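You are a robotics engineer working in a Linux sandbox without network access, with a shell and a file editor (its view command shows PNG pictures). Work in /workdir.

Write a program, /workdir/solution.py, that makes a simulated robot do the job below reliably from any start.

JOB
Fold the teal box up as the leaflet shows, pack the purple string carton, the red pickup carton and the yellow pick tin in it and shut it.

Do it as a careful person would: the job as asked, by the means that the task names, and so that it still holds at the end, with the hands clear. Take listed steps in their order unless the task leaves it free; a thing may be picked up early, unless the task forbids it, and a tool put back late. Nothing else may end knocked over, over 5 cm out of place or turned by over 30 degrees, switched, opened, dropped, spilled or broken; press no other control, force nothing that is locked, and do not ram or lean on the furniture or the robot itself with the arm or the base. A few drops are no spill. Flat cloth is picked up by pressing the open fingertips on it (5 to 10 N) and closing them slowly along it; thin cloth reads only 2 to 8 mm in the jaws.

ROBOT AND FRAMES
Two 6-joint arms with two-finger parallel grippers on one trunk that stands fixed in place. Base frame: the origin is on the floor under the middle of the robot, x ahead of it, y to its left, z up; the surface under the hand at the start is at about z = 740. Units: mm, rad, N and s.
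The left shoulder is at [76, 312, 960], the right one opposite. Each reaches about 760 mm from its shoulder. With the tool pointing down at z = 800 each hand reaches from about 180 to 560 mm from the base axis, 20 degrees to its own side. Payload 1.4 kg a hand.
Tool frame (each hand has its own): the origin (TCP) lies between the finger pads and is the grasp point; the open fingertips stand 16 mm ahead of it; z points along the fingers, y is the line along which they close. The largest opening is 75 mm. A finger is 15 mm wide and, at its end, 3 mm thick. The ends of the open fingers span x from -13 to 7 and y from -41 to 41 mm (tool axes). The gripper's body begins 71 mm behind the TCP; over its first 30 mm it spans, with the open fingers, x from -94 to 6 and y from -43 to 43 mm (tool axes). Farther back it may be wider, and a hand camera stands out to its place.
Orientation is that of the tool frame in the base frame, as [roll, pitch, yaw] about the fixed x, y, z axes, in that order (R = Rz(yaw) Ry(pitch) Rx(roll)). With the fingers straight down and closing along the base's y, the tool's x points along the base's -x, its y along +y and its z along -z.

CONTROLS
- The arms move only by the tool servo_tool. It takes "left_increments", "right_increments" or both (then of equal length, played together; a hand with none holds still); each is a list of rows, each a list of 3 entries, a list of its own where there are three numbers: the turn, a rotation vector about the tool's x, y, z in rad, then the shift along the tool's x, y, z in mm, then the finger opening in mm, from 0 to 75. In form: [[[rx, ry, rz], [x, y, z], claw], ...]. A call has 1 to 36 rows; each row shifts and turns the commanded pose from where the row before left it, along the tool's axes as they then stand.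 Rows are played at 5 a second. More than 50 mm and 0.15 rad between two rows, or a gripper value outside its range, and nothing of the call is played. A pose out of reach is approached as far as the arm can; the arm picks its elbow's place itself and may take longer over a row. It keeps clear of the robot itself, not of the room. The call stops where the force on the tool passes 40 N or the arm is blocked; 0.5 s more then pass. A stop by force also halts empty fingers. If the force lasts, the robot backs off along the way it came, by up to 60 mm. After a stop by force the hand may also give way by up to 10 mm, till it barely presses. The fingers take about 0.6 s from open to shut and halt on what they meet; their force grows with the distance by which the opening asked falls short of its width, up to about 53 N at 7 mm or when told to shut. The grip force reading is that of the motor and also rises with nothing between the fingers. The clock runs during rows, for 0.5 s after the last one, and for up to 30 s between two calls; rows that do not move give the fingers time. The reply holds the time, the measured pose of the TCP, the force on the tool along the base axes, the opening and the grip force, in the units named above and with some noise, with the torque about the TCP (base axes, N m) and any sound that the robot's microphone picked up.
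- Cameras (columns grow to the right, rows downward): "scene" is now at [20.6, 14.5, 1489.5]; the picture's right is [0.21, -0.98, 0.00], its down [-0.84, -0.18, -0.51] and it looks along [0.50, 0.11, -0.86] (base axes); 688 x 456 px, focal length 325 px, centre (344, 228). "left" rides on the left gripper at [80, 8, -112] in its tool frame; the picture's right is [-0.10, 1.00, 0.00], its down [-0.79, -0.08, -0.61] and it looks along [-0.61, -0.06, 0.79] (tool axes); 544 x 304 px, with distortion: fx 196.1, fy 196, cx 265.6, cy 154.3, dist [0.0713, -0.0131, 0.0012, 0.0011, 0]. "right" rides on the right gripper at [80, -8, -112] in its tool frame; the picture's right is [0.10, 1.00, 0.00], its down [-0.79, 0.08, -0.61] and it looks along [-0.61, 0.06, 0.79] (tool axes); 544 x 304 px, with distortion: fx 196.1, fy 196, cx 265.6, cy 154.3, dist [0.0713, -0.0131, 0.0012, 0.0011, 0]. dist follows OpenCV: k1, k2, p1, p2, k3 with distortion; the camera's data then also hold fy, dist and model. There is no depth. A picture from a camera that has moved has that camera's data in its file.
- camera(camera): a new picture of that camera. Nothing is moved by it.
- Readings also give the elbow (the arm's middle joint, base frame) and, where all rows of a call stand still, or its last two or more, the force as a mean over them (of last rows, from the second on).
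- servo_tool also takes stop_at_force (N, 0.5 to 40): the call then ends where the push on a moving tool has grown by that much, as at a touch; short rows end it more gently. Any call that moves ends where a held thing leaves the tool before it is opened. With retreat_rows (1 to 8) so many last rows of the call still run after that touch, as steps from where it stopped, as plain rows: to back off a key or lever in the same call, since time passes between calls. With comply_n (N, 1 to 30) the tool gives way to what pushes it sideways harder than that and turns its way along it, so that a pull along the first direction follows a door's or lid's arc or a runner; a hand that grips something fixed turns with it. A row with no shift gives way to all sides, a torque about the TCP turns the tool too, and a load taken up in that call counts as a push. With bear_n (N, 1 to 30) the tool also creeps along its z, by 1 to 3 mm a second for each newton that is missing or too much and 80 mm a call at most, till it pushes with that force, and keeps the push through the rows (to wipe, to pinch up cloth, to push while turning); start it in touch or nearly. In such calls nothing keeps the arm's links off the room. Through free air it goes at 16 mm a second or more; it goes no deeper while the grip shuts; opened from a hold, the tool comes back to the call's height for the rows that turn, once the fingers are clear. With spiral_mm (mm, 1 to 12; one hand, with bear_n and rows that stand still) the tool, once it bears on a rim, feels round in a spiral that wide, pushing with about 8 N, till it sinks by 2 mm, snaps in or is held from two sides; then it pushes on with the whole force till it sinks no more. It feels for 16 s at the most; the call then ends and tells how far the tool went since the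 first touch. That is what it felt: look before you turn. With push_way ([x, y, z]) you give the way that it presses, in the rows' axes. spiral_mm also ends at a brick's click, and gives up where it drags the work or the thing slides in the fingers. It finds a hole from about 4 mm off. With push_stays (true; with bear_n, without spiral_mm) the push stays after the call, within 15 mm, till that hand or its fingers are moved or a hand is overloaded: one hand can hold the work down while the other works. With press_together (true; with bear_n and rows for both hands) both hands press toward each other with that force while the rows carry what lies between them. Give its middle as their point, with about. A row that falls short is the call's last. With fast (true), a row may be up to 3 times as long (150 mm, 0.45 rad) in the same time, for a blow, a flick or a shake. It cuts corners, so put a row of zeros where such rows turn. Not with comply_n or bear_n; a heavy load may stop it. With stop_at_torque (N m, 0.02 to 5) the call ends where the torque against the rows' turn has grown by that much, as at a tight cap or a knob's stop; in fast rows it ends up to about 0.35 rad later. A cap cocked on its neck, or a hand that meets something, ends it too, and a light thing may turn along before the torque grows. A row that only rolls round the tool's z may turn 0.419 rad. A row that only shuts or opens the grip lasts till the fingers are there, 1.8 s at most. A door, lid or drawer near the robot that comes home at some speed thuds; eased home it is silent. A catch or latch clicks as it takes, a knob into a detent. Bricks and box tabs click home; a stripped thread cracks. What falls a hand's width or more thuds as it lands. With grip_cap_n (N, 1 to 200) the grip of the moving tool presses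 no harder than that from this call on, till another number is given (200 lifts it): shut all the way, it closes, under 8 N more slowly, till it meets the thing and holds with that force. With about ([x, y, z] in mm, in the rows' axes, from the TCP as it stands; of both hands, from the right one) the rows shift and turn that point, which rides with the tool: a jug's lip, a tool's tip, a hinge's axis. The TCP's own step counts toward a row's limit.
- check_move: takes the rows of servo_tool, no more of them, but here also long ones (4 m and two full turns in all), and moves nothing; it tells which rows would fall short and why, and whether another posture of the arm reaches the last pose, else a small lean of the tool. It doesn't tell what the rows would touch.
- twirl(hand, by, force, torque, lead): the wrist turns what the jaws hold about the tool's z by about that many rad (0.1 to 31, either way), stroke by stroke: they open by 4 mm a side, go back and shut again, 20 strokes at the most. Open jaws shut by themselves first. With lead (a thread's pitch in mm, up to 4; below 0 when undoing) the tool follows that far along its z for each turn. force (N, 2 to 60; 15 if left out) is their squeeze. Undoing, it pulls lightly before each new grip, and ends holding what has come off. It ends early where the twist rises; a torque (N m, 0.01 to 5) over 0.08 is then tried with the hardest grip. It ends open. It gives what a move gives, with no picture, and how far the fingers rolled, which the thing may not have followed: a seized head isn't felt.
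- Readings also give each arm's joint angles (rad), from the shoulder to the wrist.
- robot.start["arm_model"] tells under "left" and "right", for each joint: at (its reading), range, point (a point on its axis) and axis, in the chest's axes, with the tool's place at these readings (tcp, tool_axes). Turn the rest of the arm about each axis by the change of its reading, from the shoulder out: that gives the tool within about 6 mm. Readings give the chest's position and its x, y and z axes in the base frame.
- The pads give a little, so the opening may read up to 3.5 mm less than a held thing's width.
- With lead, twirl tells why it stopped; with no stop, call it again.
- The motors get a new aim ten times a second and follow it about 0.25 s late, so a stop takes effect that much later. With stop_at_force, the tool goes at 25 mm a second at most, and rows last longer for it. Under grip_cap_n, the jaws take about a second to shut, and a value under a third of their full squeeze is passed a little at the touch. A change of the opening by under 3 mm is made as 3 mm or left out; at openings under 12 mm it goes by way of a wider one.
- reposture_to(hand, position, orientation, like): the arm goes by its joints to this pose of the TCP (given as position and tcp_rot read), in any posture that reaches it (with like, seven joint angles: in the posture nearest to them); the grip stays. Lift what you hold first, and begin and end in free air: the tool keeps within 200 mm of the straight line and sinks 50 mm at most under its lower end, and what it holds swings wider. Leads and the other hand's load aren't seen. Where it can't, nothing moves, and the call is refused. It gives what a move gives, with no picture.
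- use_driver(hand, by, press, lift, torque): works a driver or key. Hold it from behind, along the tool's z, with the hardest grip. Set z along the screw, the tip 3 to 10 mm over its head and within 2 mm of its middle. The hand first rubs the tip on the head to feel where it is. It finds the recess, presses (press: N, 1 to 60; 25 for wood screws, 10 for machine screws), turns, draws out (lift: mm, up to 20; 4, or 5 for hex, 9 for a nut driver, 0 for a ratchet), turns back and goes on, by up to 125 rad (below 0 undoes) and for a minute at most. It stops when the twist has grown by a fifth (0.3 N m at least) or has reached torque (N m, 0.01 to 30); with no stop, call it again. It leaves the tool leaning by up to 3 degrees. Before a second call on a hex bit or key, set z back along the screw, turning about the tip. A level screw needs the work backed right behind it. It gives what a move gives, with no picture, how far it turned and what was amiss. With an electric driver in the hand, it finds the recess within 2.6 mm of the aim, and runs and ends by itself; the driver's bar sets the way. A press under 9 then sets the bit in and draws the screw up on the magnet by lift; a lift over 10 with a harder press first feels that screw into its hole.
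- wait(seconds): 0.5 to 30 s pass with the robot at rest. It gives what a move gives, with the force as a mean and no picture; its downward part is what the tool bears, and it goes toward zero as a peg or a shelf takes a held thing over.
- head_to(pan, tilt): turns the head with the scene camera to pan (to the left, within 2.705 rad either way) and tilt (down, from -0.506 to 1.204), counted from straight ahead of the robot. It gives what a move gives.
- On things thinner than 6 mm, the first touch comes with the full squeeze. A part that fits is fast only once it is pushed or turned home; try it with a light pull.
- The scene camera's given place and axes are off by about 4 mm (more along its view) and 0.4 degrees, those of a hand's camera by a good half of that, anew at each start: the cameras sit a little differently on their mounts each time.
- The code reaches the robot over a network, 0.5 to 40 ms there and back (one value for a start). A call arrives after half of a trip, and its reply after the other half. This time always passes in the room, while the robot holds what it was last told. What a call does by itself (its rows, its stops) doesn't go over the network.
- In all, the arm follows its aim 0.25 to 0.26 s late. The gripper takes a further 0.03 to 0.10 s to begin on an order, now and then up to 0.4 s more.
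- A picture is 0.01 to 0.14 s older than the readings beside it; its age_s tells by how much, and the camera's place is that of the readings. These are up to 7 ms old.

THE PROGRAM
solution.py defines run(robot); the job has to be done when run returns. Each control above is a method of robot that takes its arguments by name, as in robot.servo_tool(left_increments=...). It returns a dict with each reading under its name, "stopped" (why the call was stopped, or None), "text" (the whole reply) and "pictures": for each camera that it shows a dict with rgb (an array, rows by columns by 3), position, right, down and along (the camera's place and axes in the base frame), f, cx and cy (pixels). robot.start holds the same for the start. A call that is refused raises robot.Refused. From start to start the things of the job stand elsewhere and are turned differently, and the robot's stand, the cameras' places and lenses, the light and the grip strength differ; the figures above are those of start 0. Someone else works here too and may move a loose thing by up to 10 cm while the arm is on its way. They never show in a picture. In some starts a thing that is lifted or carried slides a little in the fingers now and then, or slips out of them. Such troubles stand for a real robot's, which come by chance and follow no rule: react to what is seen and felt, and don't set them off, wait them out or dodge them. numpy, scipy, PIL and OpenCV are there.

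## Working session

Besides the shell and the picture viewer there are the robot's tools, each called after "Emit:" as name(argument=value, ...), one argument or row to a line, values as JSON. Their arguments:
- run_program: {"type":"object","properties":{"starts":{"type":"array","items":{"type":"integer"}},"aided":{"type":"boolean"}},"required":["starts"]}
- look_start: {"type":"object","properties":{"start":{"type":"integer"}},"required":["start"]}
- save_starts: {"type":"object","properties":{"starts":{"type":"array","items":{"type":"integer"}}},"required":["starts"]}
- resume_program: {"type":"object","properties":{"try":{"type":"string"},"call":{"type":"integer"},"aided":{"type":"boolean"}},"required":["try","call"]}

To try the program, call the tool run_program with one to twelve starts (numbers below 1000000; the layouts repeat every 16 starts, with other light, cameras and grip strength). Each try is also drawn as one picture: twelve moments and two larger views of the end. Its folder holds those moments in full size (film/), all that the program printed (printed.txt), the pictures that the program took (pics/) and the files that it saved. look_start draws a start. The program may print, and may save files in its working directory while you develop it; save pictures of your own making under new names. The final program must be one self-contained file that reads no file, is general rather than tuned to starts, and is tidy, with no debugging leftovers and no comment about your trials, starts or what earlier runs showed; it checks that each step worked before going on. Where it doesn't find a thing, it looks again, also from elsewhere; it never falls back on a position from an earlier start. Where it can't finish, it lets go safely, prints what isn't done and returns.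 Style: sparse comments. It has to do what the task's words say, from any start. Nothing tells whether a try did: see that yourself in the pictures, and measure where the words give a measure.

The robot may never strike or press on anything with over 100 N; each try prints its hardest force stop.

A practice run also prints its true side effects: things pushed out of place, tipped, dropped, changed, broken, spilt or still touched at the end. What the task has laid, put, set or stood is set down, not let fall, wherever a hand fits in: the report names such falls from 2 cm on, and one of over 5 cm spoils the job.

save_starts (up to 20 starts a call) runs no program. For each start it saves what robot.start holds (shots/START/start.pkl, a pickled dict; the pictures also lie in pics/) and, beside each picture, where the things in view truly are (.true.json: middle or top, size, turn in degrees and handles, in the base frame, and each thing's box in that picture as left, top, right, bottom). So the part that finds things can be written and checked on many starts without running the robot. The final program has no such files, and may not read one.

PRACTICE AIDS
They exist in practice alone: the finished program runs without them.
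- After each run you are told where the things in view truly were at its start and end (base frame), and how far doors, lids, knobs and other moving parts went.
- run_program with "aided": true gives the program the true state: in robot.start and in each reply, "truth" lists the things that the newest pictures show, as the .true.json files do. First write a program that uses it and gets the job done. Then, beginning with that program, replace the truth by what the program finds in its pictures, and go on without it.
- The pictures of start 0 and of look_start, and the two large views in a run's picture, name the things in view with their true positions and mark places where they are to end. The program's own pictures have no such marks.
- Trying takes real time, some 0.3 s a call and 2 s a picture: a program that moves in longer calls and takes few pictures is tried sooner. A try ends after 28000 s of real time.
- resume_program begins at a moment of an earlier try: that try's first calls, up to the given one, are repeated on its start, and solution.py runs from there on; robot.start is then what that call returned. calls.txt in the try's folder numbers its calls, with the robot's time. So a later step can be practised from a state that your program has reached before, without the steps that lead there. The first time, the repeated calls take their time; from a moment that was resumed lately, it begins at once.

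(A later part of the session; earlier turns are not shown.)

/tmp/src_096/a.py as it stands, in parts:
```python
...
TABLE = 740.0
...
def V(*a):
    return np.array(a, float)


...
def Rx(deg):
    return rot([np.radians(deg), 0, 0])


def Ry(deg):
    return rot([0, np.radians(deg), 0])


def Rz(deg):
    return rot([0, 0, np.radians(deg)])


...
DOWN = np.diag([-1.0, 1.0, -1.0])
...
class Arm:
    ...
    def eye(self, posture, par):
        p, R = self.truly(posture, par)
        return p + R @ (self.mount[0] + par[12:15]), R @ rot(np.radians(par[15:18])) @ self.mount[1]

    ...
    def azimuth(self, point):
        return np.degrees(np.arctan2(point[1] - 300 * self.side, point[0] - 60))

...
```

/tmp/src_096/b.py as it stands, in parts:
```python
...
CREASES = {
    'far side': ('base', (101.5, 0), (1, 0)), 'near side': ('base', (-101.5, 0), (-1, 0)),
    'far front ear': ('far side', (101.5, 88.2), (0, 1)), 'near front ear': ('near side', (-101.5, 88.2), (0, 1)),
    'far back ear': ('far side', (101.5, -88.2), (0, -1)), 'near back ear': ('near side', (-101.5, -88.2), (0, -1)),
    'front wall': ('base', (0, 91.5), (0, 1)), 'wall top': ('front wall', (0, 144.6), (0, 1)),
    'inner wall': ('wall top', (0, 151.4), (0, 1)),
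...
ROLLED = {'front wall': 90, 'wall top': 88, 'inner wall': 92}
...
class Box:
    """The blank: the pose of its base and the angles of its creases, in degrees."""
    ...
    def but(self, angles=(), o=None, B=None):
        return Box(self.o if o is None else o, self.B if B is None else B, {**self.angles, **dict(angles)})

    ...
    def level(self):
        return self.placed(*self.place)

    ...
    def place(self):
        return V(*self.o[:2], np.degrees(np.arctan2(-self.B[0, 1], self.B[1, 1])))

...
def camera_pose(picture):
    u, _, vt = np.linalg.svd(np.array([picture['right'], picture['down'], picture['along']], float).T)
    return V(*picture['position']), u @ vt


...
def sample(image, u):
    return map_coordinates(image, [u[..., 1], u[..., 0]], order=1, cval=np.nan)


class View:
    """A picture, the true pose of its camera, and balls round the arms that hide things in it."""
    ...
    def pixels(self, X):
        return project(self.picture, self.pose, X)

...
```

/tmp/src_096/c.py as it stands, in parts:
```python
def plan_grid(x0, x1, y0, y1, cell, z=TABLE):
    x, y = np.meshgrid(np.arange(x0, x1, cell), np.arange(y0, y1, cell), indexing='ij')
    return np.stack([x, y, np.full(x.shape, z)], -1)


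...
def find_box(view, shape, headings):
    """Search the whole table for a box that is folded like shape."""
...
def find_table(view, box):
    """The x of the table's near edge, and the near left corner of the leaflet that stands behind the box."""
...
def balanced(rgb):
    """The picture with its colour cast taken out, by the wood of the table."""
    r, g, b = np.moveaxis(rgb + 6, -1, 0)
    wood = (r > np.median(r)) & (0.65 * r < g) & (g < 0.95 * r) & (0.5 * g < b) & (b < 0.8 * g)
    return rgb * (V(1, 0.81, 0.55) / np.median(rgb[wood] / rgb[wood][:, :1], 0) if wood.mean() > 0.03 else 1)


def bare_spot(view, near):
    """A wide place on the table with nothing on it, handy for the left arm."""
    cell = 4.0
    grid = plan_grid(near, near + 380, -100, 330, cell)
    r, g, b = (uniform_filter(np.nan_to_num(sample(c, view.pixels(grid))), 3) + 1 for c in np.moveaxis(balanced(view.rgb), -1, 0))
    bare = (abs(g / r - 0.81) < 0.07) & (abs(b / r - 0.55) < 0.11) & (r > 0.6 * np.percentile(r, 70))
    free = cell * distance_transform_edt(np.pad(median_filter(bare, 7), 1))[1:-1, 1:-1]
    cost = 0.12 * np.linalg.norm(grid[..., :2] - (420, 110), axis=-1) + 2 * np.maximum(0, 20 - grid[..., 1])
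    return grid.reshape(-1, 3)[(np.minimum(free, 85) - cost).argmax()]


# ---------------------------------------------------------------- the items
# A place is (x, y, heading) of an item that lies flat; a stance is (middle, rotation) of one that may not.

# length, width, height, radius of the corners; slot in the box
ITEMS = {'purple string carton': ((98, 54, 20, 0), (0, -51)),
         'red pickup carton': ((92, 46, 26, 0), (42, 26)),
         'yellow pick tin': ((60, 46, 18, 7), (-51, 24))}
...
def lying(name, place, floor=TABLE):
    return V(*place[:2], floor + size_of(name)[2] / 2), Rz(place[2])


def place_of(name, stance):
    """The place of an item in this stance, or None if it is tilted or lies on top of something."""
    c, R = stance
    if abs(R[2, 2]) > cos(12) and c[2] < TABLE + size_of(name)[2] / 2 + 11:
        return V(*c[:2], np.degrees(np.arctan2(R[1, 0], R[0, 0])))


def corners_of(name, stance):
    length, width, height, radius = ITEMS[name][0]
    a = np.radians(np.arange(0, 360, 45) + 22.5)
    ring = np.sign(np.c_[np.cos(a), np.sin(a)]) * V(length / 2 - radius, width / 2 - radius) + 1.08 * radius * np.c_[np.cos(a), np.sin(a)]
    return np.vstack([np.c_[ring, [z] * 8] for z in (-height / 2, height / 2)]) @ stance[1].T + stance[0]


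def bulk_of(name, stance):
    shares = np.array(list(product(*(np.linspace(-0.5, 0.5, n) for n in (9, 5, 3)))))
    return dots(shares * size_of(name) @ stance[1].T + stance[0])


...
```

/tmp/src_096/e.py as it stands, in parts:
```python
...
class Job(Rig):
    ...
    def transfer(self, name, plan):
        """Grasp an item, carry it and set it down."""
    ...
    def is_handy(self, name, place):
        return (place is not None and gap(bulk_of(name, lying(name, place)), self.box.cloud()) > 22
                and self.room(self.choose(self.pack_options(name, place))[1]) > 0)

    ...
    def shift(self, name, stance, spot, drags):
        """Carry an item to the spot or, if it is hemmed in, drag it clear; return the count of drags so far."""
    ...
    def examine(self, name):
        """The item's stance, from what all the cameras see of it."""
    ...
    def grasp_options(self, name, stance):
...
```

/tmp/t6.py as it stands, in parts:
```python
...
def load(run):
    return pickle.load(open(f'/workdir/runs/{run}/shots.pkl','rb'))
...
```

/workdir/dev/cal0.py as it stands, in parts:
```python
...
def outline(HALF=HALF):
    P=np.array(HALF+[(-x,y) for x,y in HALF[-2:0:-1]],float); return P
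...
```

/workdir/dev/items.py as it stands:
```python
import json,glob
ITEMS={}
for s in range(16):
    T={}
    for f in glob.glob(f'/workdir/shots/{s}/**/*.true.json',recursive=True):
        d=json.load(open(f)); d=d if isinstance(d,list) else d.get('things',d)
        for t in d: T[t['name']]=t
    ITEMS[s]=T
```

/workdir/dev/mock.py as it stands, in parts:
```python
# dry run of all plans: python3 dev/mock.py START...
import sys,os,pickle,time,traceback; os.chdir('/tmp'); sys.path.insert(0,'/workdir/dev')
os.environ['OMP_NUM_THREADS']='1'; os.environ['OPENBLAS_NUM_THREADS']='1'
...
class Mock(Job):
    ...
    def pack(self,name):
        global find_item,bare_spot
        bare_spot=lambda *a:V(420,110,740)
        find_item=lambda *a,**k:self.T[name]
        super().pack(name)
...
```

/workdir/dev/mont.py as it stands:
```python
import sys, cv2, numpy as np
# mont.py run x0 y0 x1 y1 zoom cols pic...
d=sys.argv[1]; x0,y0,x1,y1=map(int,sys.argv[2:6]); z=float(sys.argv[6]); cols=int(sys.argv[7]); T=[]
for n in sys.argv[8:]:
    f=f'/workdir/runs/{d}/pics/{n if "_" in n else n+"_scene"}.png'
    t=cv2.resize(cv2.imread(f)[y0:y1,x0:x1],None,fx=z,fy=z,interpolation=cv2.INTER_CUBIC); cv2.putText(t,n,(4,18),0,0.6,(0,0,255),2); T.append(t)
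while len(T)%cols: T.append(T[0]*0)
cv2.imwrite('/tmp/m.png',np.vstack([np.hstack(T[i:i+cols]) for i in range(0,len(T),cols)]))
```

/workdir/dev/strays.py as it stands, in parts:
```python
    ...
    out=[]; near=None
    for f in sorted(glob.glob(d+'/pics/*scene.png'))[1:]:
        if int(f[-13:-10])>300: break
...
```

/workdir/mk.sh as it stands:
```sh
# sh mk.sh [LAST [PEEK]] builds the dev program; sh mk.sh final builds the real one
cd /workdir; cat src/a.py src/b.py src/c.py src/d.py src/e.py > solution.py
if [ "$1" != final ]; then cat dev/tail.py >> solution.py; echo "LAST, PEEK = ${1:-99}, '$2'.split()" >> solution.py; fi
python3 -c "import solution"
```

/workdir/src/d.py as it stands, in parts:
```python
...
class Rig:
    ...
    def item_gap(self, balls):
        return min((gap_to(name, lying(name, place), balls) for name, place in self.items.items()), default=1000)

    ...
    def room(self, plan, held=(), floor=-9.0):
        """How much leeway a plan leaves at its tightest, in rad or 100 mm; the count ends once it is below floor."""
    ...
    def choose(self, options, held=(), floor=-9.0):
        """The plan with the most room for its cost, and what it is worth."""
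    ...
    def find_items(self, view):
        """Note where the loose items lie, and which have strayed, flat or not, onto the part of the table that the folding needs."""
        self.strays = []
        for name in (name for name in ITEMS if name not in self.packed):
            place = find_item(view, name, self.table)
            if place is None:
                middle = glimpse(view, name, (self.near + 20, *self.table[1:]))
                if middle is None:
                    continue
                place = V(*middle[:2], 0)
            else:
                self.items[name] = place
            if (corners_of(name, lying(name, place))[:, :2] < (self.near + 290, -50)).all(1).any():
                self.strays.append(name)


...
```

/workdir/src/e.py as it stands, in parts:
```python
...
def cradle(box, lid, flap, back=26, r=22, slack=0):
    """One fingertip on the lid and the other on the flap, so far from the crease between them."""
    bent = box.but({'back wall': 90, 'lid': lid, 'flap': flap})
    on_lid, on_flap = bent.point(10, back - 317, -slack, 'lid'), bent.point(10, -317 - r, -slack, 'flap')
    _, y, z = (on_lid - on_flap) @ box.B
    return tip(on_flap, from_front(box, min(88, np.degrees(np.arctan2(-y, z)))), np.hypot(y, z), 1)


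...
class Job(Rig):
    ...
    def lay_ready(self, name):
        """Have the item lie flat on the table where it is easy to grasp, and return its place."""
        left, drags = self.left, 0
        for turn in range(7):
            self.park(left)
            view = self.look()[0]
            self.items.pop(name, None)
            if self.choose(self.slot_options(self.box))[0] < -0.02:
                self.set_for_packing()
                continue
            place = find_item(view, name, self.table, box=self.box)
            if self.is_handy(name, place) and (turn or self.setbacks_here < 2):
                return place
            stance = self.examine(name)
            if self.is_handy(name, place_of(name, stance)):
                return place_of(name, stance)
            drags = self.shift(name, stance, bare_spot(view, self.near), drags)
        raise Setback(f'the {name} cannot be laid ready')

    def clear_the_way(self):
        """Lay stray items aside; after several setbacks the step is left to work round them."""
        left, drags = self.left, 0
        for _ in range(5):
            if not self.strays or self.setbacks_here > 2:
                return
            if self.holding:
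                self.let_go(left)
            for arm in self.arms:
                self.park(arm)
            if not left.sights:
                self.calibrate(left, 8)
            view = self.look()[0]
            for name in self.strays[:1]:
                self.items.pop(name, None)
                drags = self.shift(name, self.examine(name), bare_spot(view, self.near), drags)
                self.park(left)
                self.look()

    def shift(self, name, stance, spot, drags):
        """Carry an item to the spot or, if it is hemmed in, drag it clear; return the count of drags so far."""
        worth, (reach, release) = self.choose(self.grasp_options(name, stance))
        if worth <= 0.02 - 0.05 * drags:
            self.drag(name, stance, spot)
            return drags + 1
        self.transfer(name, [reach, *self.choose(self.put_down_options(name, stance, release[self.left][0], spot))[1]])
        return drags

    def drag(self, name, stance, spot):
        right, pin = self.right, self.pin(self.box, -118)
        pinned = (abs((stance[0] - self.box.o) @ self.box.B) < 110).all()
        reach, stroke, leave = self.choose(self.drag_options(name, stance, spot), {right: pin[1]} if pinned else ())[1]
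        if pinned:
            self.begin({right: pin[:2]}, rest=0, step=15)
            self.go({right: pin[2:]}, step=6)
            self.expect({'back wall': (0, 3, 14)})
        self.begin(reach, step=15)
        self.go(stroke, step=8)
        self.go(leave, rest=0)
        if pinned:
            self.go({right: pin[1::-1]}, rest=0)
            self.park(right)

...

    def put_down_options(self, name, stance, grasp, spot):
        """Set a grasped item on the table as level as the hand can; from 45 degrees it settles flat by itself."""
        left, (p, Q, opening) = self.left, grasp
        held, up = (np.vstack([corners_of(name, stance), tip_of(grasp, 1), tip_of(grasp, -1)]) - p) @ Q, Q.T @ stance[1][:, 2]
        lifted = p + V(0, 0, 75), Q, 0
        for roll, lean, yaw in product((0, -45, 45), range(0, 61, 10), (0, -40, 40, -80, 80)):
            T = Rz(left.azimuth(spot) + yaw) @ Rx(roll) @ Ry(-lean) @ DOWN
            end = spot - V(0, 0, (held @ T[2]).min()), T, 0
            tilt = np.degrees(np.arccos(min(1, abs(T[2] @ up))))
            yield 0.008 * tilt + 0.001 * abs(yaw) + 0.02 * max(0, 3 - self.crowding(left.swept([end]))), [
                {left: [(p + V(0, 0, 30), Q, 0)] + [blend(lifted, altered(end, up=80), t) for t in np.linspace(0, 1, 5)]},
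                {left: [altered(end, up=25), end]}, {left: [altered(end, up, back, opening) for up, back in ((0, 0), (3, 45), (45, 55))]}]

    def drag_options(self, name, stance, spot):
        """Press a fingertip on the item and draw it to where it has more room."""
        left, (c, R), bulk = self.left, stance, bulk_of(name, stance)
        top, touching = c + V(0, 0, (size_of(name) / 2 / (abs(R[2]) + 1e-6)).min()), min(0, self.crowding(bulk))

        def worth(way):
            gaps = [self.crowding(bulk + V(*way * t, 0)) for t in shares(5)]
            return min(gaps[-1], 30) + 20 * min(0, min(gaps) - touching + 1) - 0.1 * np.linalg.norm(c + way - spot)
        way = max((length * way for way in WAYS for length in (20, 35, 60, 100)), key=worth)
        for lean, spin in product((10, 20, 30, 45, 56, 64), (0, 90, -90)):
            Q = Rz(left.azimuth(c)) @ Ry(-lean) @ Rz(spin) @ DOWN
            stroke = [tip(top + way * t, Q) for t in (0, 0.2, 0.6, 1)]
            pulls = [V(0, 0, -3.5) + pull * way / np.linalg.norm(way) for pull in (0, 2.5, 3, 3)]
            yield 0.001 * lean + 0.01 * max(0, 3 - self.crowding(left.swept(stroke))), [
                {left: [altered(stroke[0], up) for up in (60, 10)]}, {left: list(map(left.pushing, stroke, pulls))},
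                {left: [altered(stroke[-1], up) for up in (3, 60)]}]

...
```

View /tmp/ends.png

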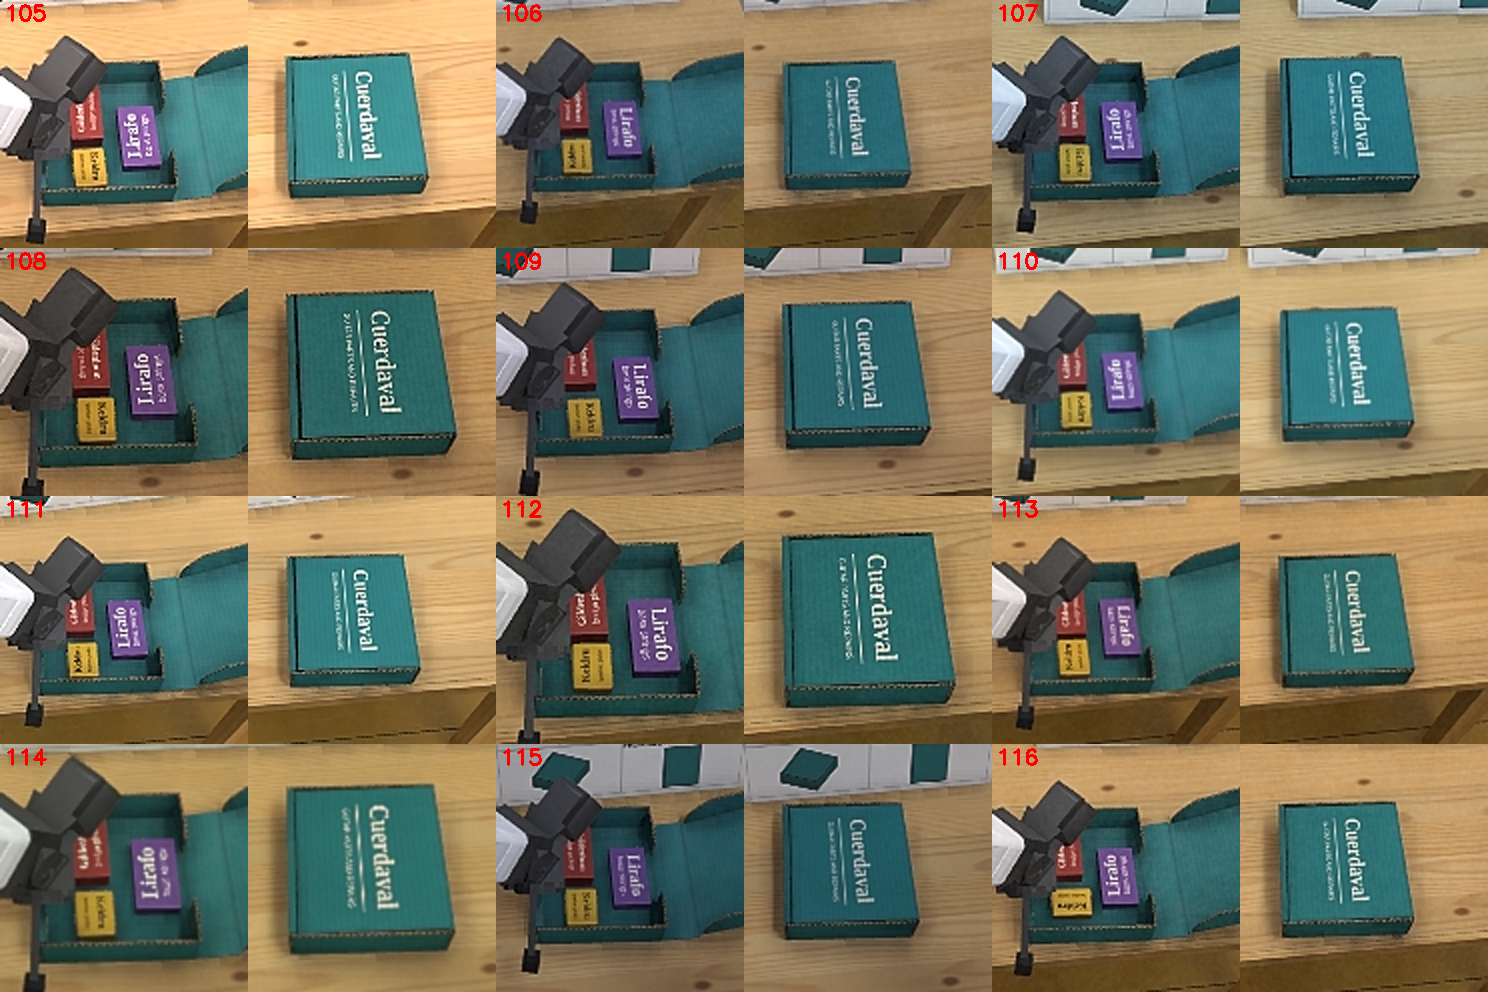

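```bash
cd /workdir && for s in 106 115 116; do echo "== $s"; ls runs/096_start$s/film | tr '\n' ' '; echo; ls runs/096_start$s/pics | grep png | sed 's/_scene.png/s/;s/_left.png/L/;s/_right.png/R/' | tr '\n' ' '; echo; done; head -c 600 runs/096_start106/pics/*_scene.json | head -20; grep -v "servo_tool$\|camera$" runs/096_start106/calls.txt | head -40
```

```text
== 106
00_0s.png 01_86s.png 02_190s.png 03_368s.png 04_473s.png 05_625s.png 06_746s.png 07_791s.png 08_817s.png 09_941s.png 10_995s.png 11_1053s.png 
000L 000R 000s 005s 008R 010R 013R 015R 018R 020R 023s 035s 047s 059s 062R 065R 067R 070s 073L 075L 078L 082L 086L 090L 092L 095L 097s 103s 105s 114s 116s 120s 124s 125R 128s 130s 138s 139R 143s 147s 151s 152R 161s 162R 165s 173s 174R 183s 184R 193s 194R 203s 204R 250s 256s 261s 267s 272s 281s 283s 290s 291R 295s 303s 304R 312s 313R 316s 323s 324R 327s 329s 333s 335L 344s 346s 349R 352L 354s 355s 357s 360R 363L 376s 378s 381R 384L 394s 396L 405s 406s 408L 417s 418s 420L 429s 434s 442s 453s 
== 115
00_0s.png 01_65s.png 02_170s.png 03_253s.png 04_394s.png 05_474s.png 06_599s.png 07_706s.png 08_741s.png 09_779s.png 10_847s.png 11_895s.png 
000L 000R 000s 005s 007R 010R 013R 015R 018R 020R 023s 035s 047s 050R 053R 055R 058s 061L 063L 067L 069L 072L 076L 080L 082L 085s 092s 094s 096s 098s 108s 110s 114s 118s 119R 122s 130s 131R 135s 139s 143s 144R 147s 155s 156R 165s 166R 169s 177s 178R 187s 188R 197s 198R 245s 251s 256s 262s 267s 269s 278s 280s 287s 288R 291s 298s 299R 302s 304s 311s 312R 315s 317s 321s 323L 332s 333s 335L 344s 345s 347L 356s 361s 369s 380s 
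== 116
00_0s.png 01_85s.png 02_207s.png 03_361s.png 04_465s.png 05_608s.png 06_740s.png 07_807s.png 08_863s.png 09_938s.png 10_991s.png 11_1050s.png 
000L 000R 000s 005s 007R 010R 013R 015R 018R 020R 023s 026L 028L 031L 033L 036L 039L 041L 044L 047s 048s 050s 054R 059L 072s 083s 094s 096R 099R 101R 103s 105L 108L 110L 112L 114L 117L 119L 121L 124s 130s 132s 141s 143s 147s 151s 152R 155s 163s 164R 167s 171s 175s 176R 185s 186R 189s 191s 199s 200R 209s 210R 219s 220R 228s 229R 232s 275s 281s 286s 292s 297s 306s 308s 315s 316R 319s 326s 327R 330s 337s 338R 341s 345s 347s 350R 353L 364s 366s 369R 372L 383s 385L 394s 395s 397L 406s 407s 409L 418s 423s 431s 442s 
==> runs/096_start106/pics/000_scene.json <==
{"position": [18.7, 20.2, 1489.0], "right": [0.2978, -0.9546, 0.0], "down": [-0.8232, -0.2568, -0.5064], "along": [0.4834, 0.1508, -0.8623], "f": 259.1, "cx": 344.0, "cy": 228.0, "age_s": 0.047}
==> runs/096_start106/pics/005_scene.json <==
{"position": [20.8, -6.8, 1488.4], "right": [-0.1009, -0.9949, 0.0], "down": [-0.8626, 0.0875, -0.4983], "along": [0.4957, -0.0503, -0.867], "f": 259.1, "cx": 344.0, "cy": 228.0, "age_s": 0.042}
==> runs/096_start106/pics/023_scene.json <==
{"position": [20.8, -6.8, 1488.4], "right": [-0.101, -0.9949, 0.0], "down": [-0.8626, 0.0876, -0.4982], "along": [0.4957, -0.0503, -0.867], "f": 259.1, "cx": 344.0, "cy": 228.0, "age_s": 0.027}
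==> runs/096_start106/pics/035_scene.json <==
{"position": [20.8, -6.8, 1488.4], "right": [-0.101, -0.9949, 0.0], "down": [-0.8626, 0.0876, -0.4983], "along": [0.4957, -0.0504, -0.867], "f": 259.1, "cx": 344.0, "cy": 228.0, "age_s": 0.027}
==> runs/096_start106/pics/047_scene.json <==
{"position": [20.8, -6.8, 1488.4], "right": [-0.1011, -0.9949, 0.0], "down": [-0.8626, 0.0876, -0.4983], "along": [0.4957, -0.0503, -0.867], "f": 259.1, "cx": 344.0, "cy": 228.0, "age_s": 0.038}
==> runs/096_start106/pics/059_scene.json <==
{"position": [20.8, -6.8, 1488.4], "right": [-0.101, -0.9949, 0.0], "down": [-0.8626, 0.0876, -0.4983], "along": [0.4957, -0.0504, -0.867], "f": 259.1, "cx": 344.0, "cy": 228.0, "age_s": 0.05}
==> runs/096_start106/pics/070_scene.json <==
{"position": [20.8, -6.8, 1488.4], "right": [-0.1011, -0.9949, 0.0], "down": [-0.8626, 0.0876, -0.4983], "along": [0.4957, -0.0503, -0.867], "f": 259.1, "cx": 344.0, "cy": 228.0, "age_s": 0.025}
==> runs/096_start106/pics/097_scene.json <==
{"position": [20.8, -6.8, 1488.4], "right": [-0.101, -0.9949, 0.0], "down": [-0.8626, 0.0876, -0.4983], "along": [0.4957, -0.0503, -0.867], "f": 259.1, "cx": 344.0, "cy": 228.0, "age_s": 0.046}
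==> runs/096_start106/pics/103_scene.json <==
{"position": [20.7, -6.7, 1488.4], "right": [-0.101, -0.9949, 0.0], "down": [-0.8625, 0.0876, -0.4983], "along": [0.4958, -0.0504, -0.867], "f": 259.1, "cx": 344.0, "cy": 228.0, "age_s": 0.024}
==> runs/096_start106/pics/105_scene.json <==
{"position": [20.7, -6.7, 1488.4], "right": [-0.101, -0.9949, 0.0], "down": [-0.8625, 0.0876, -0.4983], "along": [0.4958, -0.0504, -0.867], "f": 259.1, "cx": 344.0, "cy": 228.0, "age_s": 0.046}
3 10.0 s head_to
110 270.8 s wait
131 330.8 s wait
142 367.6 s wait
151 393.7 s wait
160 420.4 s wait
169 444.6 s wait
180 471.1 s wait
228 575.5 s wait
241 608.0 s wait
243 616.4 s wait
253 652.8 s wait
266 686.0 s wait
275 714.4 s wait
286 743.0 s wait
310 793.1 s head_to
312 794.1 s head_to
321 816.9 s head_to
323 817.9 s head_to
341 869.8 s head_to
343 870.9 s head_to
```

View /workdir/runs/096_start106/film.png

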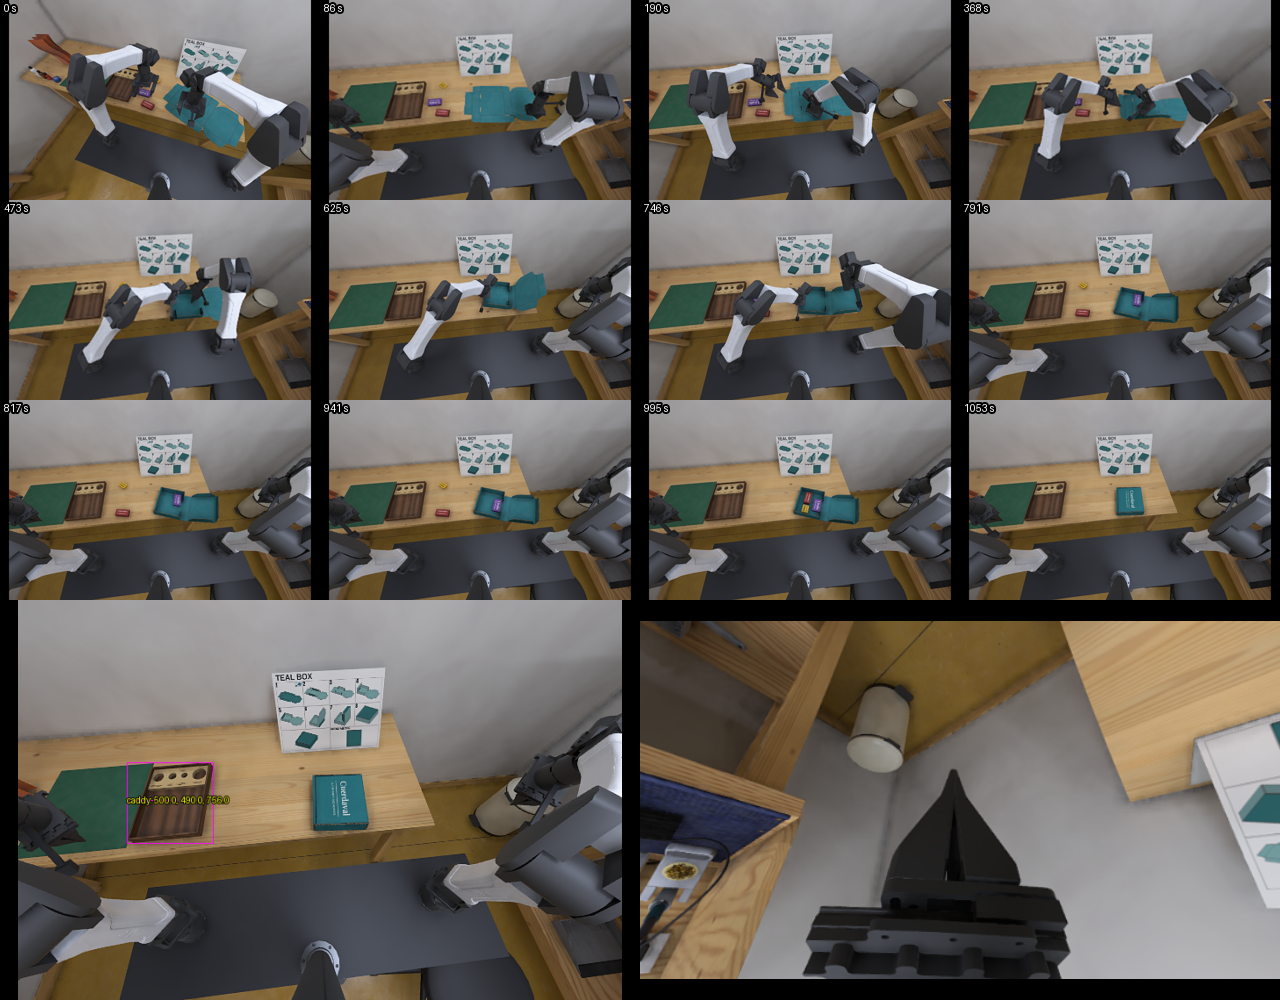

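```bash
cd /workdir && python3 dev/mont.py 096_start106 330 130 530 290 2 4 290 295 303 333 344 355 376 405 && cp /tmp/m.png /tmp/m1.png && python3 dev/mont.py 096_start116 240 110 560 310 1.25 4 005 023 048 072 345 364 383 394 && python3 -c "
import cv2,numpy as np
a,b=cv2.imread('/tmp/m1.png'),cv2.imread('/tmp/m.png'); cv2.imwrite('/tmp/m.png',np.vstack([a,b]))"; for s in 106 115 105; do echo == $s; python3 - <<E
L=[l.split() for l in open('/workdir/runs/096_start$s/calls.txt')]
w=[i for i,l in enumerate(L) if l[3]=='wait']
a,b=w[6],w[7]
print(' '.join('%s:%.1f'%(L[i][3][0],float(L[i][1])-float(L[i-1][1])) for i in range(a-5,b)))
print(' '.join('%s:%.1f'%(L[i][3][0],float(L[i][1])-float(L[i-1][1])) for i in range(len(L)-32,len(L))))
E
done
```

```text
== 106
s:1.4 s:2.1 s:3.1 s:1.3 s:3.1 w:6.5 s:2.1 s:2.4 s:1.7 s:3.3 s:1.3 s:1.5 s:1.5 s:1.3 s:1.2 s:1.4 s:1.1 s:0.9 s:1.6 s:1.8 s:1.8 s:1.8 s:1.1 s:1.5 s:1.8 s:1.1 s:1.3 s:0.8 s:1.1 s:1.3 s:1.6 s:2.9 s:0.9 s:1.7 s:3.4 s:1.1 s:2.4 s:1.3 s:1.0 s:5.3 c:0.0 s:7.0 s:1.5 s:5.3 s:4.4 s:5.9 c:0.0 s:5.2 s:1.3 s:2.9 s:3.2 c:0.0 s:4.9
s:2.1 s:3.1 s:4.7 s:2.0 s:1.5 s:1.3 s:5.3 c:0.0 s:5.5 s:1.3 s:1.5 s:2.7 c:0.0 s:4.0 s:1.5 s:3.3 s:1.3 s:3.5 s:2.5 s:1.6 c:0.0 s:3.9 s:1.7 s:2.9 s:5.4 s:1.3 s:3.3 s:1.9 s:1.1 s:5.0 s:3.0 c:0.0
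== 115
s:1.4 s:2.1 s:3.0 s:1.3 s:3.1 w:6.5 s:2.2 s:2.3 s:1.7 s:3.4 s:1.3 s:1.5 s:1.6 s:1.3 s:1.1 s:1.1 s:1.0 s:1.2 s:0.9 s:1.3 s:1.2 s:1.3 s:1.3 s:1.5 s:1.8 s:1.5 s:0.7 s:1.9 s:0.8 s:0.7 s:1.1 s:1.3 s:1.6 s:2.9 s:1.0 s:1.7 s:3.7 s:2.3 s:1.4 s:0.9 s:5.4 c:0.0 s:7.0 s:1.5 s:5.4 s:4.3 s:6.0 c:0.0 s:5.1 s:1.4 s:1.5 s:3.2 c:0.0 s:4.8
s:2.2 s:3.3 s:4.7 s:2.0 s:1.3 s:1.3 s:5.4 c:0.0 s:5.4 s:1.3 s:1.6 s:2.8 c:0.1 s:4.2 s:1.5 s:3.4 s:1.3 s:3.6 s:2.5 s:1.5 c:0.1 s:3.9 s:1.8 s:2.9 s:5.4 s:1.3 s:3.4 s:1.9 s:1.1 s:5.0 s:2.9 c:0.1
== 105
s:1.4 s:2.1 s:2.9 s:1.4 s:3.1 w:6.5 s:2.2 s:2.3 s:1.7 s:3.4 s:1.3 s:1.6 s:1.5 s:1.3 s:1.8 s:1.1 s:1.3 s:0.7 s:1.2 s:1.8 s:1.1 s:1.4 s:1.6 s:1.5 s:1.8 s:1.1 s:1.6 s:1.2 s:1.1 s:1.5 s:3.0 s:0.9 s:1.7 s:3.8 s:2.3 s:1.4 s:0.9 s:5.4 c:0.0 s:7.3 s:1.5 s:5.4 s:4.3 s:6.2 c:0.0 s:5.3 s:1.3 s:1.7 s:3.9 c:0.0 s:4.9
c:0.0 h:1.1 s:5.1 c:0.0 s:4.6 s:5.6 c:0.0 s:5.0 s:5.8 s:1.4 s:1.5 s:2.6 c:0.1 s:4.0 s:1.6 s:3.3 s:1.3 s:3.6 s:2.5 s:1.5 c:0.1 s:3.9 s:1.7 s:2.9 s:5.4 s:1.3 s:3.2 s:1.9 s:1.1 s:5.0 s:3.0 c:0.0
```

View /tmp/m.png

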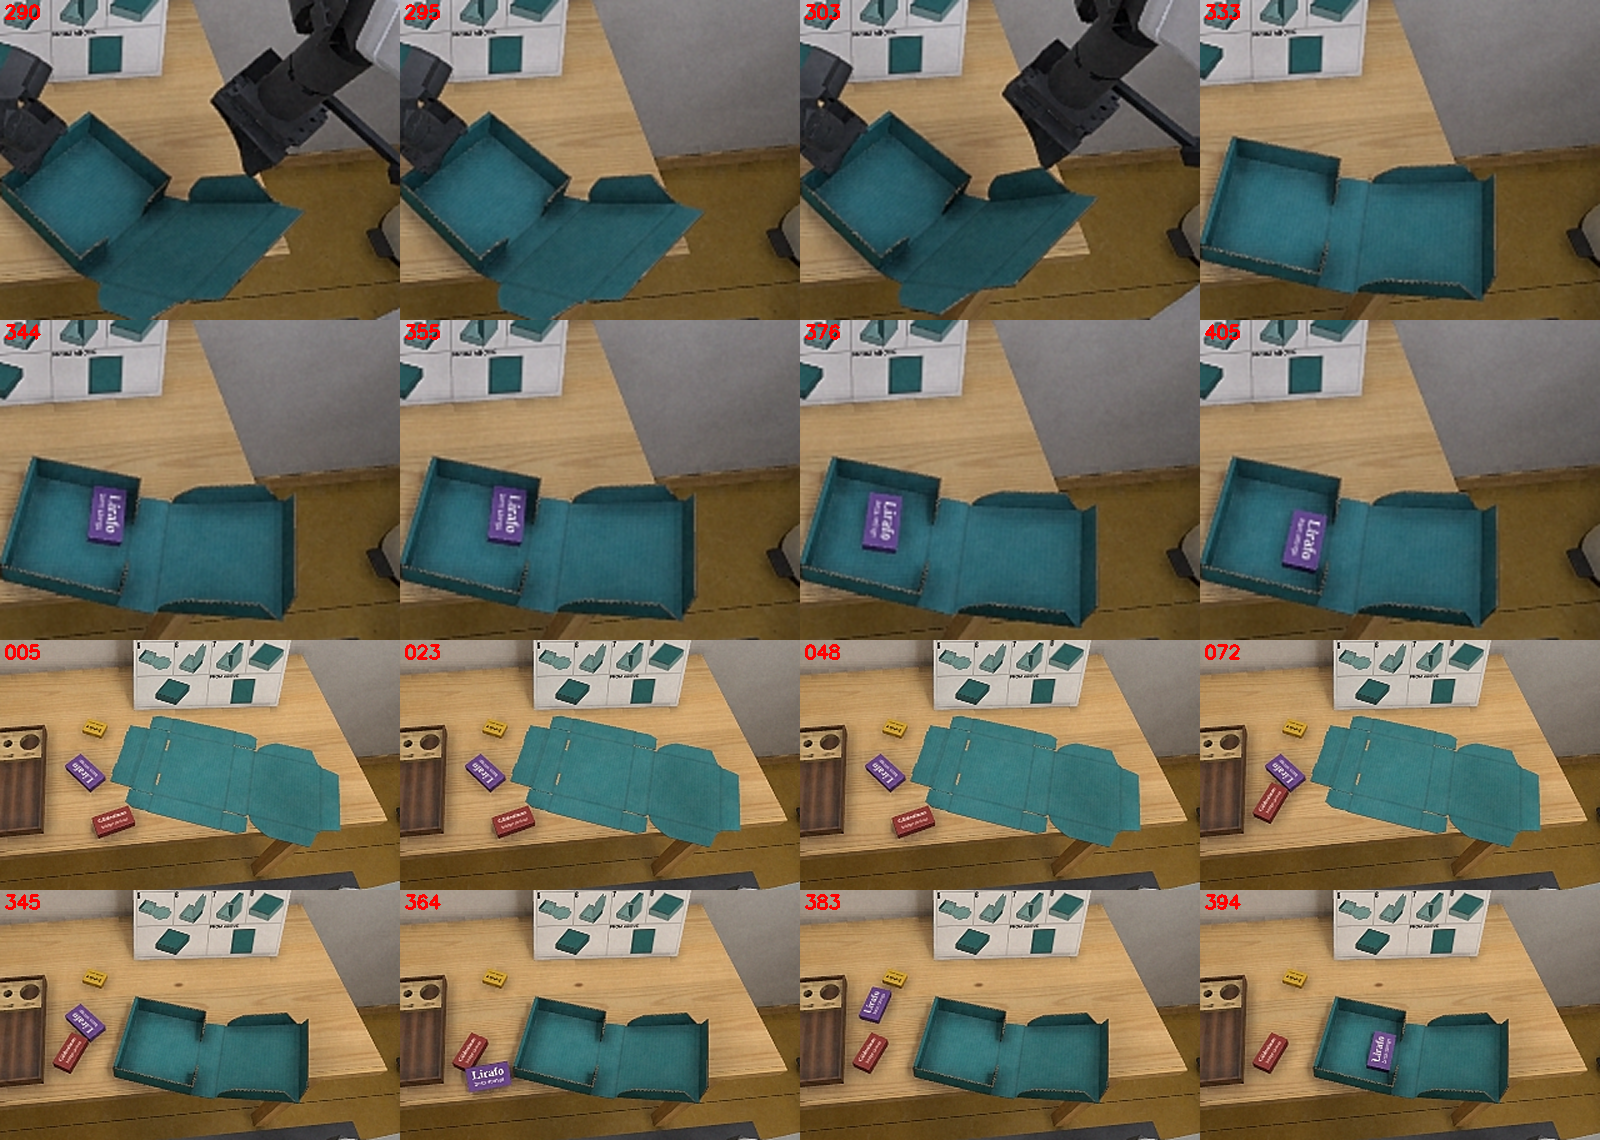

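```bash
cd /workdir && python3 - <<'E'
import sys; sys.path.insert(0,'/workdir/dev'); from sub import *
cut('c','def bare_spot(view, near):','\n\n# ---------------------------------------------------------------- the items','''HANDY, CELL = V(420, 110, TABLE), 4.0


def bare_table(view, near):
    """A grid on the left arm's part of the table, and each point's distance from the things on it and from its edge."""
    grid = plan_grid(near, near + 380, -40, 330, CELL)
    r, g, b = (uniform_filter(np.nan_to_num(sample(c, view.pixels(grid))), 3) + 1 for c in np.moveaxis(balanced(view.rgb), -1, 0))
    bare = np.pad(median_filter((abs(g / r - 0.81) < 0.07) & (abs(b / r - 0.55) < 0.11) & (r > 0.6 * np.percentile(r, 70)), 7), 1)
    return grid, CELL * (distance_transform_edt(bare) - distance_transform_edt(~bare))[1:-1, 1:-1]


def bare_spot(table, outline):
    """A handy place on the bare table for a thing with this outline, and what its lack of room and its distance cost."""
    (grid, free), footprint = table, np.zeros((61, 61), np.uint8)
    cv2.fillConvexPoly(footprint, cv2.convexHull(np.rint(outline[:, 1::-1] / CELL + 30).astype(np.int32)), 1)
    clear = cv2.erode(free, footprint, borderValue=-40)
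    cost = 0.008 * np.maximum(0, 35 - clear) + 0.0005 * np.linalg.norm(grid - HANDY, axis=-1)
    return grid.reshape(-1, 3)[cost.argmin()], cost.min()
''')
sub('d','(self.near + 290, -50)','(self.near + 290, -60)')
sub('e','''            drags = self.shift(name, stance, bare_spot(view, self.near), drags)
''','''            drags = self.shift(name, stance, view, drags)
''','''self.examine(name), bare_spot(view, self.near), drags)''','''self.examine(name), view, drags)''',
'''    def shift(self, name, stance, spot, drags):
        """Carry an item to the spot or,''','''    def shift(self, name, stance, view, drags):
        """Carry an item to a bare spot or,''',
'''            self.drag(name, stance, spot)
            return drags + 1
        self.transfer(name, [reach, *self.choose(self.put_down_options(name, stance, release[self.left][0], spot))[1]])
''','''            self.drag(name, stance)
            return drags + 1
        options = self.put_down_options(name, stance, release[self.left][0], bare_table(view, self.near))
        self.transfer(name, [reach, *self.choose(options)[1]])
''',
'def drag(self, name, stance, spot):','def drag(self, name, stance):',
'self.drag_options(name, stance, spot), {right','self.drag_options(name, stance), {right',
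'def drag_options(self, name, stance, spot):','def drag_options(self, name, stance):',
'np.linalg.norm(c + way - spot)','np.linalg.norm(c + way - HANDY)',
'def put_down_options(self, name, stance, grasp, spot):','def put_down_options(self, name, stance, grasp, table):',
'''        for roll, lean, yaw in product((0, -45, 45), range(0, 61, 10), (0, -40, 40, -80, 80)):
            T = Rz(left.azimuth(spot) + yaw) @ Rx(roll) @ Ry(-lean) @ DOWN
''','''        for roll, lean, yaw in product((0, -45, 45), range(0, 61, 10), (0, -25, 25, -50, 50, -80, 80)):
            T = Rz(left.azimuth(HANDY) + yaw) @ Rx(roll) @ Ry(-lean) @ DOWN
            spot, cost = bare_spot(table, held @ T.T)
''','''            yield 0.008 * tilt + 0.001 * abs(yaw) +''','''            yield cost + 0.008 * tilt + 0.001 * abs(yaw) +''')
E
sh mk.sh final; cat > dev/spots.py <<'E'
# spots.py RUN:PIC:ITEM... : where would shift lay the item down
import sys, glob, json, cv2, pickle, time, numpy as np
sys.path.insert(0,'/workdir'); from solution import *
class R: start=pickle.load(open('/workdir/shots/101/start.pkl','rb'))
def view(f):
    p=json.load(open(f[:-3]+'json')); p['rgb']=cv2.imread(f)[...,::-1].copy(); return View(p,camera_pose(p),np.array([[0,0,0,1.]]))
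T=[]
for a in sys.argv[1:]:
    run,n,it=a.split(':'); d='/workdir/runs/'+run+'/pics/'; j=Job(R)
    v=view(sorted(glob.glob(d+'*scene.png'))[1]); flat=find_box(v,Box(np.zeros(3),np.eye(3)),range(-60,61,4)).level(); j.near,j.leaflet=find_table(v,flat)
    v=view(d+n+'_scene.png'); shape=flat if int(n)<200 else flat.but({**{k:89 for k in CREASES},**ROLLED,'back wall':10,'lid':12,'flap':68})
    j.box=find_box(v,shape,range(-40,21,4)).level(); j.find_items(v); name=[k for k in ITEMS if k.startswith(it)][0]
    stance=lying(name,j.items.pop(name)); t=time.time()
    w,(reach,release)=j.choose(j.grasp_options(name,stance)); g=release[j.left][0]; table=bare_table(v,j.near)
    w2,plan=j.choose(j.put_down_options(name,stance,g,table)); e=plan[1][j.left][-1]
    M=e[1]@g[1].T; new=(e[0]+M@(stance[0]-g[0]),M@stance[1]); place=place_of(name,new)
    print(a,j.strays,'grasp %.2f put %.2f room %.2f'%(w,w2,j.room(plan)),place.round(),'item gap %.0f'%j.item_gap(bulk_of(name,new)),'handy',int(n)>200 and j.is_handy(name,place),'%.1fs'%(time.time()-t))
    im=v.picture['rgb'][...,::-1].copy(); u=v.pixels(corners_of(name,new)); im=cv2.resize(im,None,fx=2,fy=2)
    cv2.polylines(im,[cv2.convexHull(np.rint(u*2).astype(np.int32))],True,(0,255,0),1); c=(v.pixels(HANDY[None])[0]*2).astype(int)
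    T.append(im[c[1]-190:c[1]+130,c[0]-170:c[0]+220])
while len(T)%4: T.append(T[0]*0)
cv2.imwrite('/tmp/m.png',np.vstack([np.hstack(T[i:i+4]) for i in range(0,len(T),4)]))
E
python3 dev/spots.py 096_start116:048:red 096_start116:345:pur 096_start116:345:red 089_start101:093:red 096_start106:376:pur 096_start107:023:red 096_start107:023:pur 096_start115:023:red 096_start115:321:pur 096_start114:023:pur 096_start114:023:red 096_start111:023:red
```

```text
096_start116:048:red [] grasp 0.20 put 0.13 room 0.20 [388. 108. 177.] item gap 31 handy False 0.4s
096_start116:345:pur [] grasp -0.01 put -0.25 room 0.08 [355.  44. 177.] item gap 2 handy False 0.5s
096_start116:345:red [] grasp 0.20 put -0.02 room 0.20 [371.  48. 152.] item gap 18 handy True 0.5s
089_start101:093:red ['red pickup carton'] grasp 0.20 put 0.15 room 0.20 [374.  32. 152.] item gap 34 handy False 0.3s
096_start106:376:pur ['purple string carton'] grasp 0.16 put 0.20 room 0.20 [438.  99. -28.] item gap 39 handy True 0.4s
096_start107:023:red [] grasp 0.20 put 0.04 room 0.20 [423. 120. 152.] item gap 15 handy False 0.3s
096_start107:023:pur [] grasp 0.20 put -0.00 room 0.19 [419. 120. -28.] item gap 21 handy False 0.4s
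096_start115:023:red [] grasp 0.20 put 0.06 room 0.20 [341. 110. 127.] item gap 21 handy False 0.4s
096_start115:321:pur [] grasp 0.20 put 0.10 room 0.20 [493.  40. 177.] item gap 157 handy True 0.5s
096_start114:023:pur [] grasp 0.17 put 0.10 room 0.20 [312. 100. 102.] item gap 34 handy False 0.4s
096_start114:023:red [] grasp 0.20 put 0.11 room 0.20 [319.  86. -53.] item gap 51 handy False 0.3s
096_start111:023:red [] grasp 0.20 put -0.01 room 0.20 [449. 232. 177.] item gap 27 handy False 0.4s
```

View /tmp/m.png

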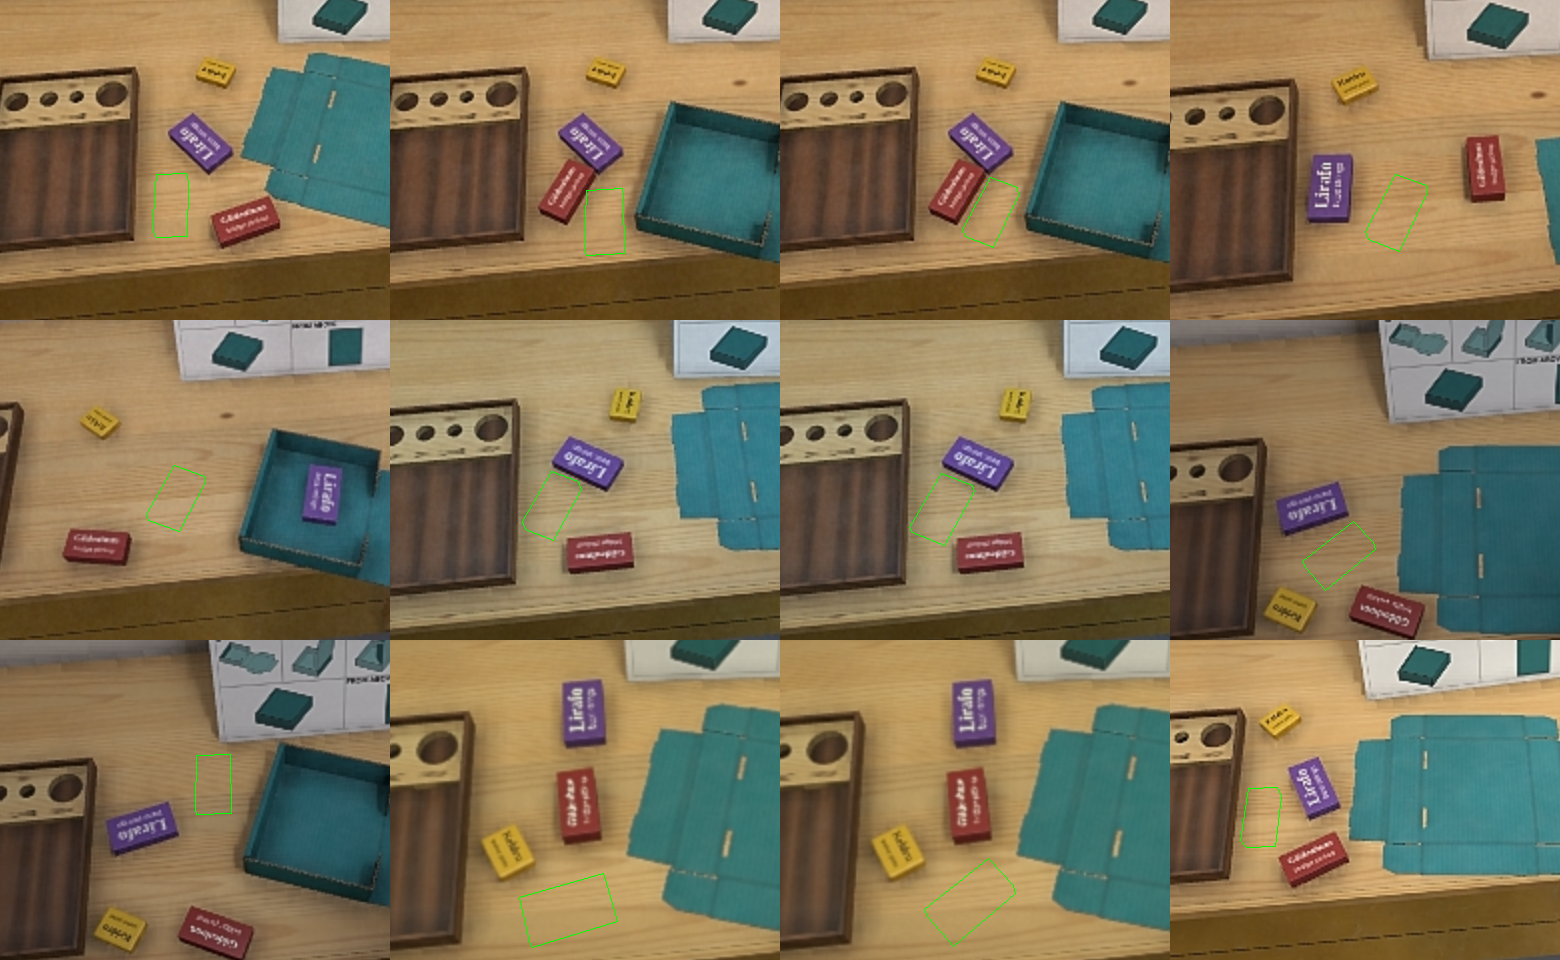

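```bash
cd /workdir && python3 - <<'E'
import sys; sys.path.insert(0,'/workdir/dev'); from sub import *
sub('c','cost = 0.008 * np.maximum(0, 35 - clear) + 0.0005','cost = 0.0004 * np.maximum(0, 38 - clear) ** 2 + 0.0005')
E
sh mk.sh final; python3 dev/spots.py 096_start116:048:red 096_start116:345:pur 096_start116:345:red 089_start101:093:red 096_start106:376:pur 096_start107:023:red 096_start107:023:pur 096_start115:023:red 096_start115:321:pur 096_start114:023:pur 096_start114:023:red 096_start111:023:red; sed -i 's/global find_item,bare_spot/global find_item,bare_table/; s/bare_spot=lambda \*a:V(420,110,740)/bare_table=lambda *a:(plan_grid(300,680,-40,330,4.),np.full((95,93),50.))/' dev/mock.py; sh mk.sh final; cp solution.py /tmp/final_now.py; sh mk.sh 3 "" ; python3 dev/rebuild.py 089_start101 101 2 047 "{}" | tail -1 | cut -c1-30; sh mk.sh 3 "state=101"
```

```text
096_start116:048:red [] grasp 0.20 put 0.14 room 0.20 [388. 108. 177.] item gap 31 handy False 0.4s
[0, 6] [array([ 0. ,  0. ,  0.
Traceback (most recent call last):
  File "/workdir/dev/spots.py", line 17, in <module>
    print(a,j.strays,'grasp %.2f put %.2f room %.2f'%(w,w2,j.room(plan)),place.round(),'item gap %.0f'%j.item_gap(bulk_of(name,new)),'handy',int(n)>200 and j.is_handy(name,place),'%.1fs'%(time.time()-t))
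                                                                         ^^^^^^^^^^^
AttributeError: 'NoneType' object has no attribute 'round'
```

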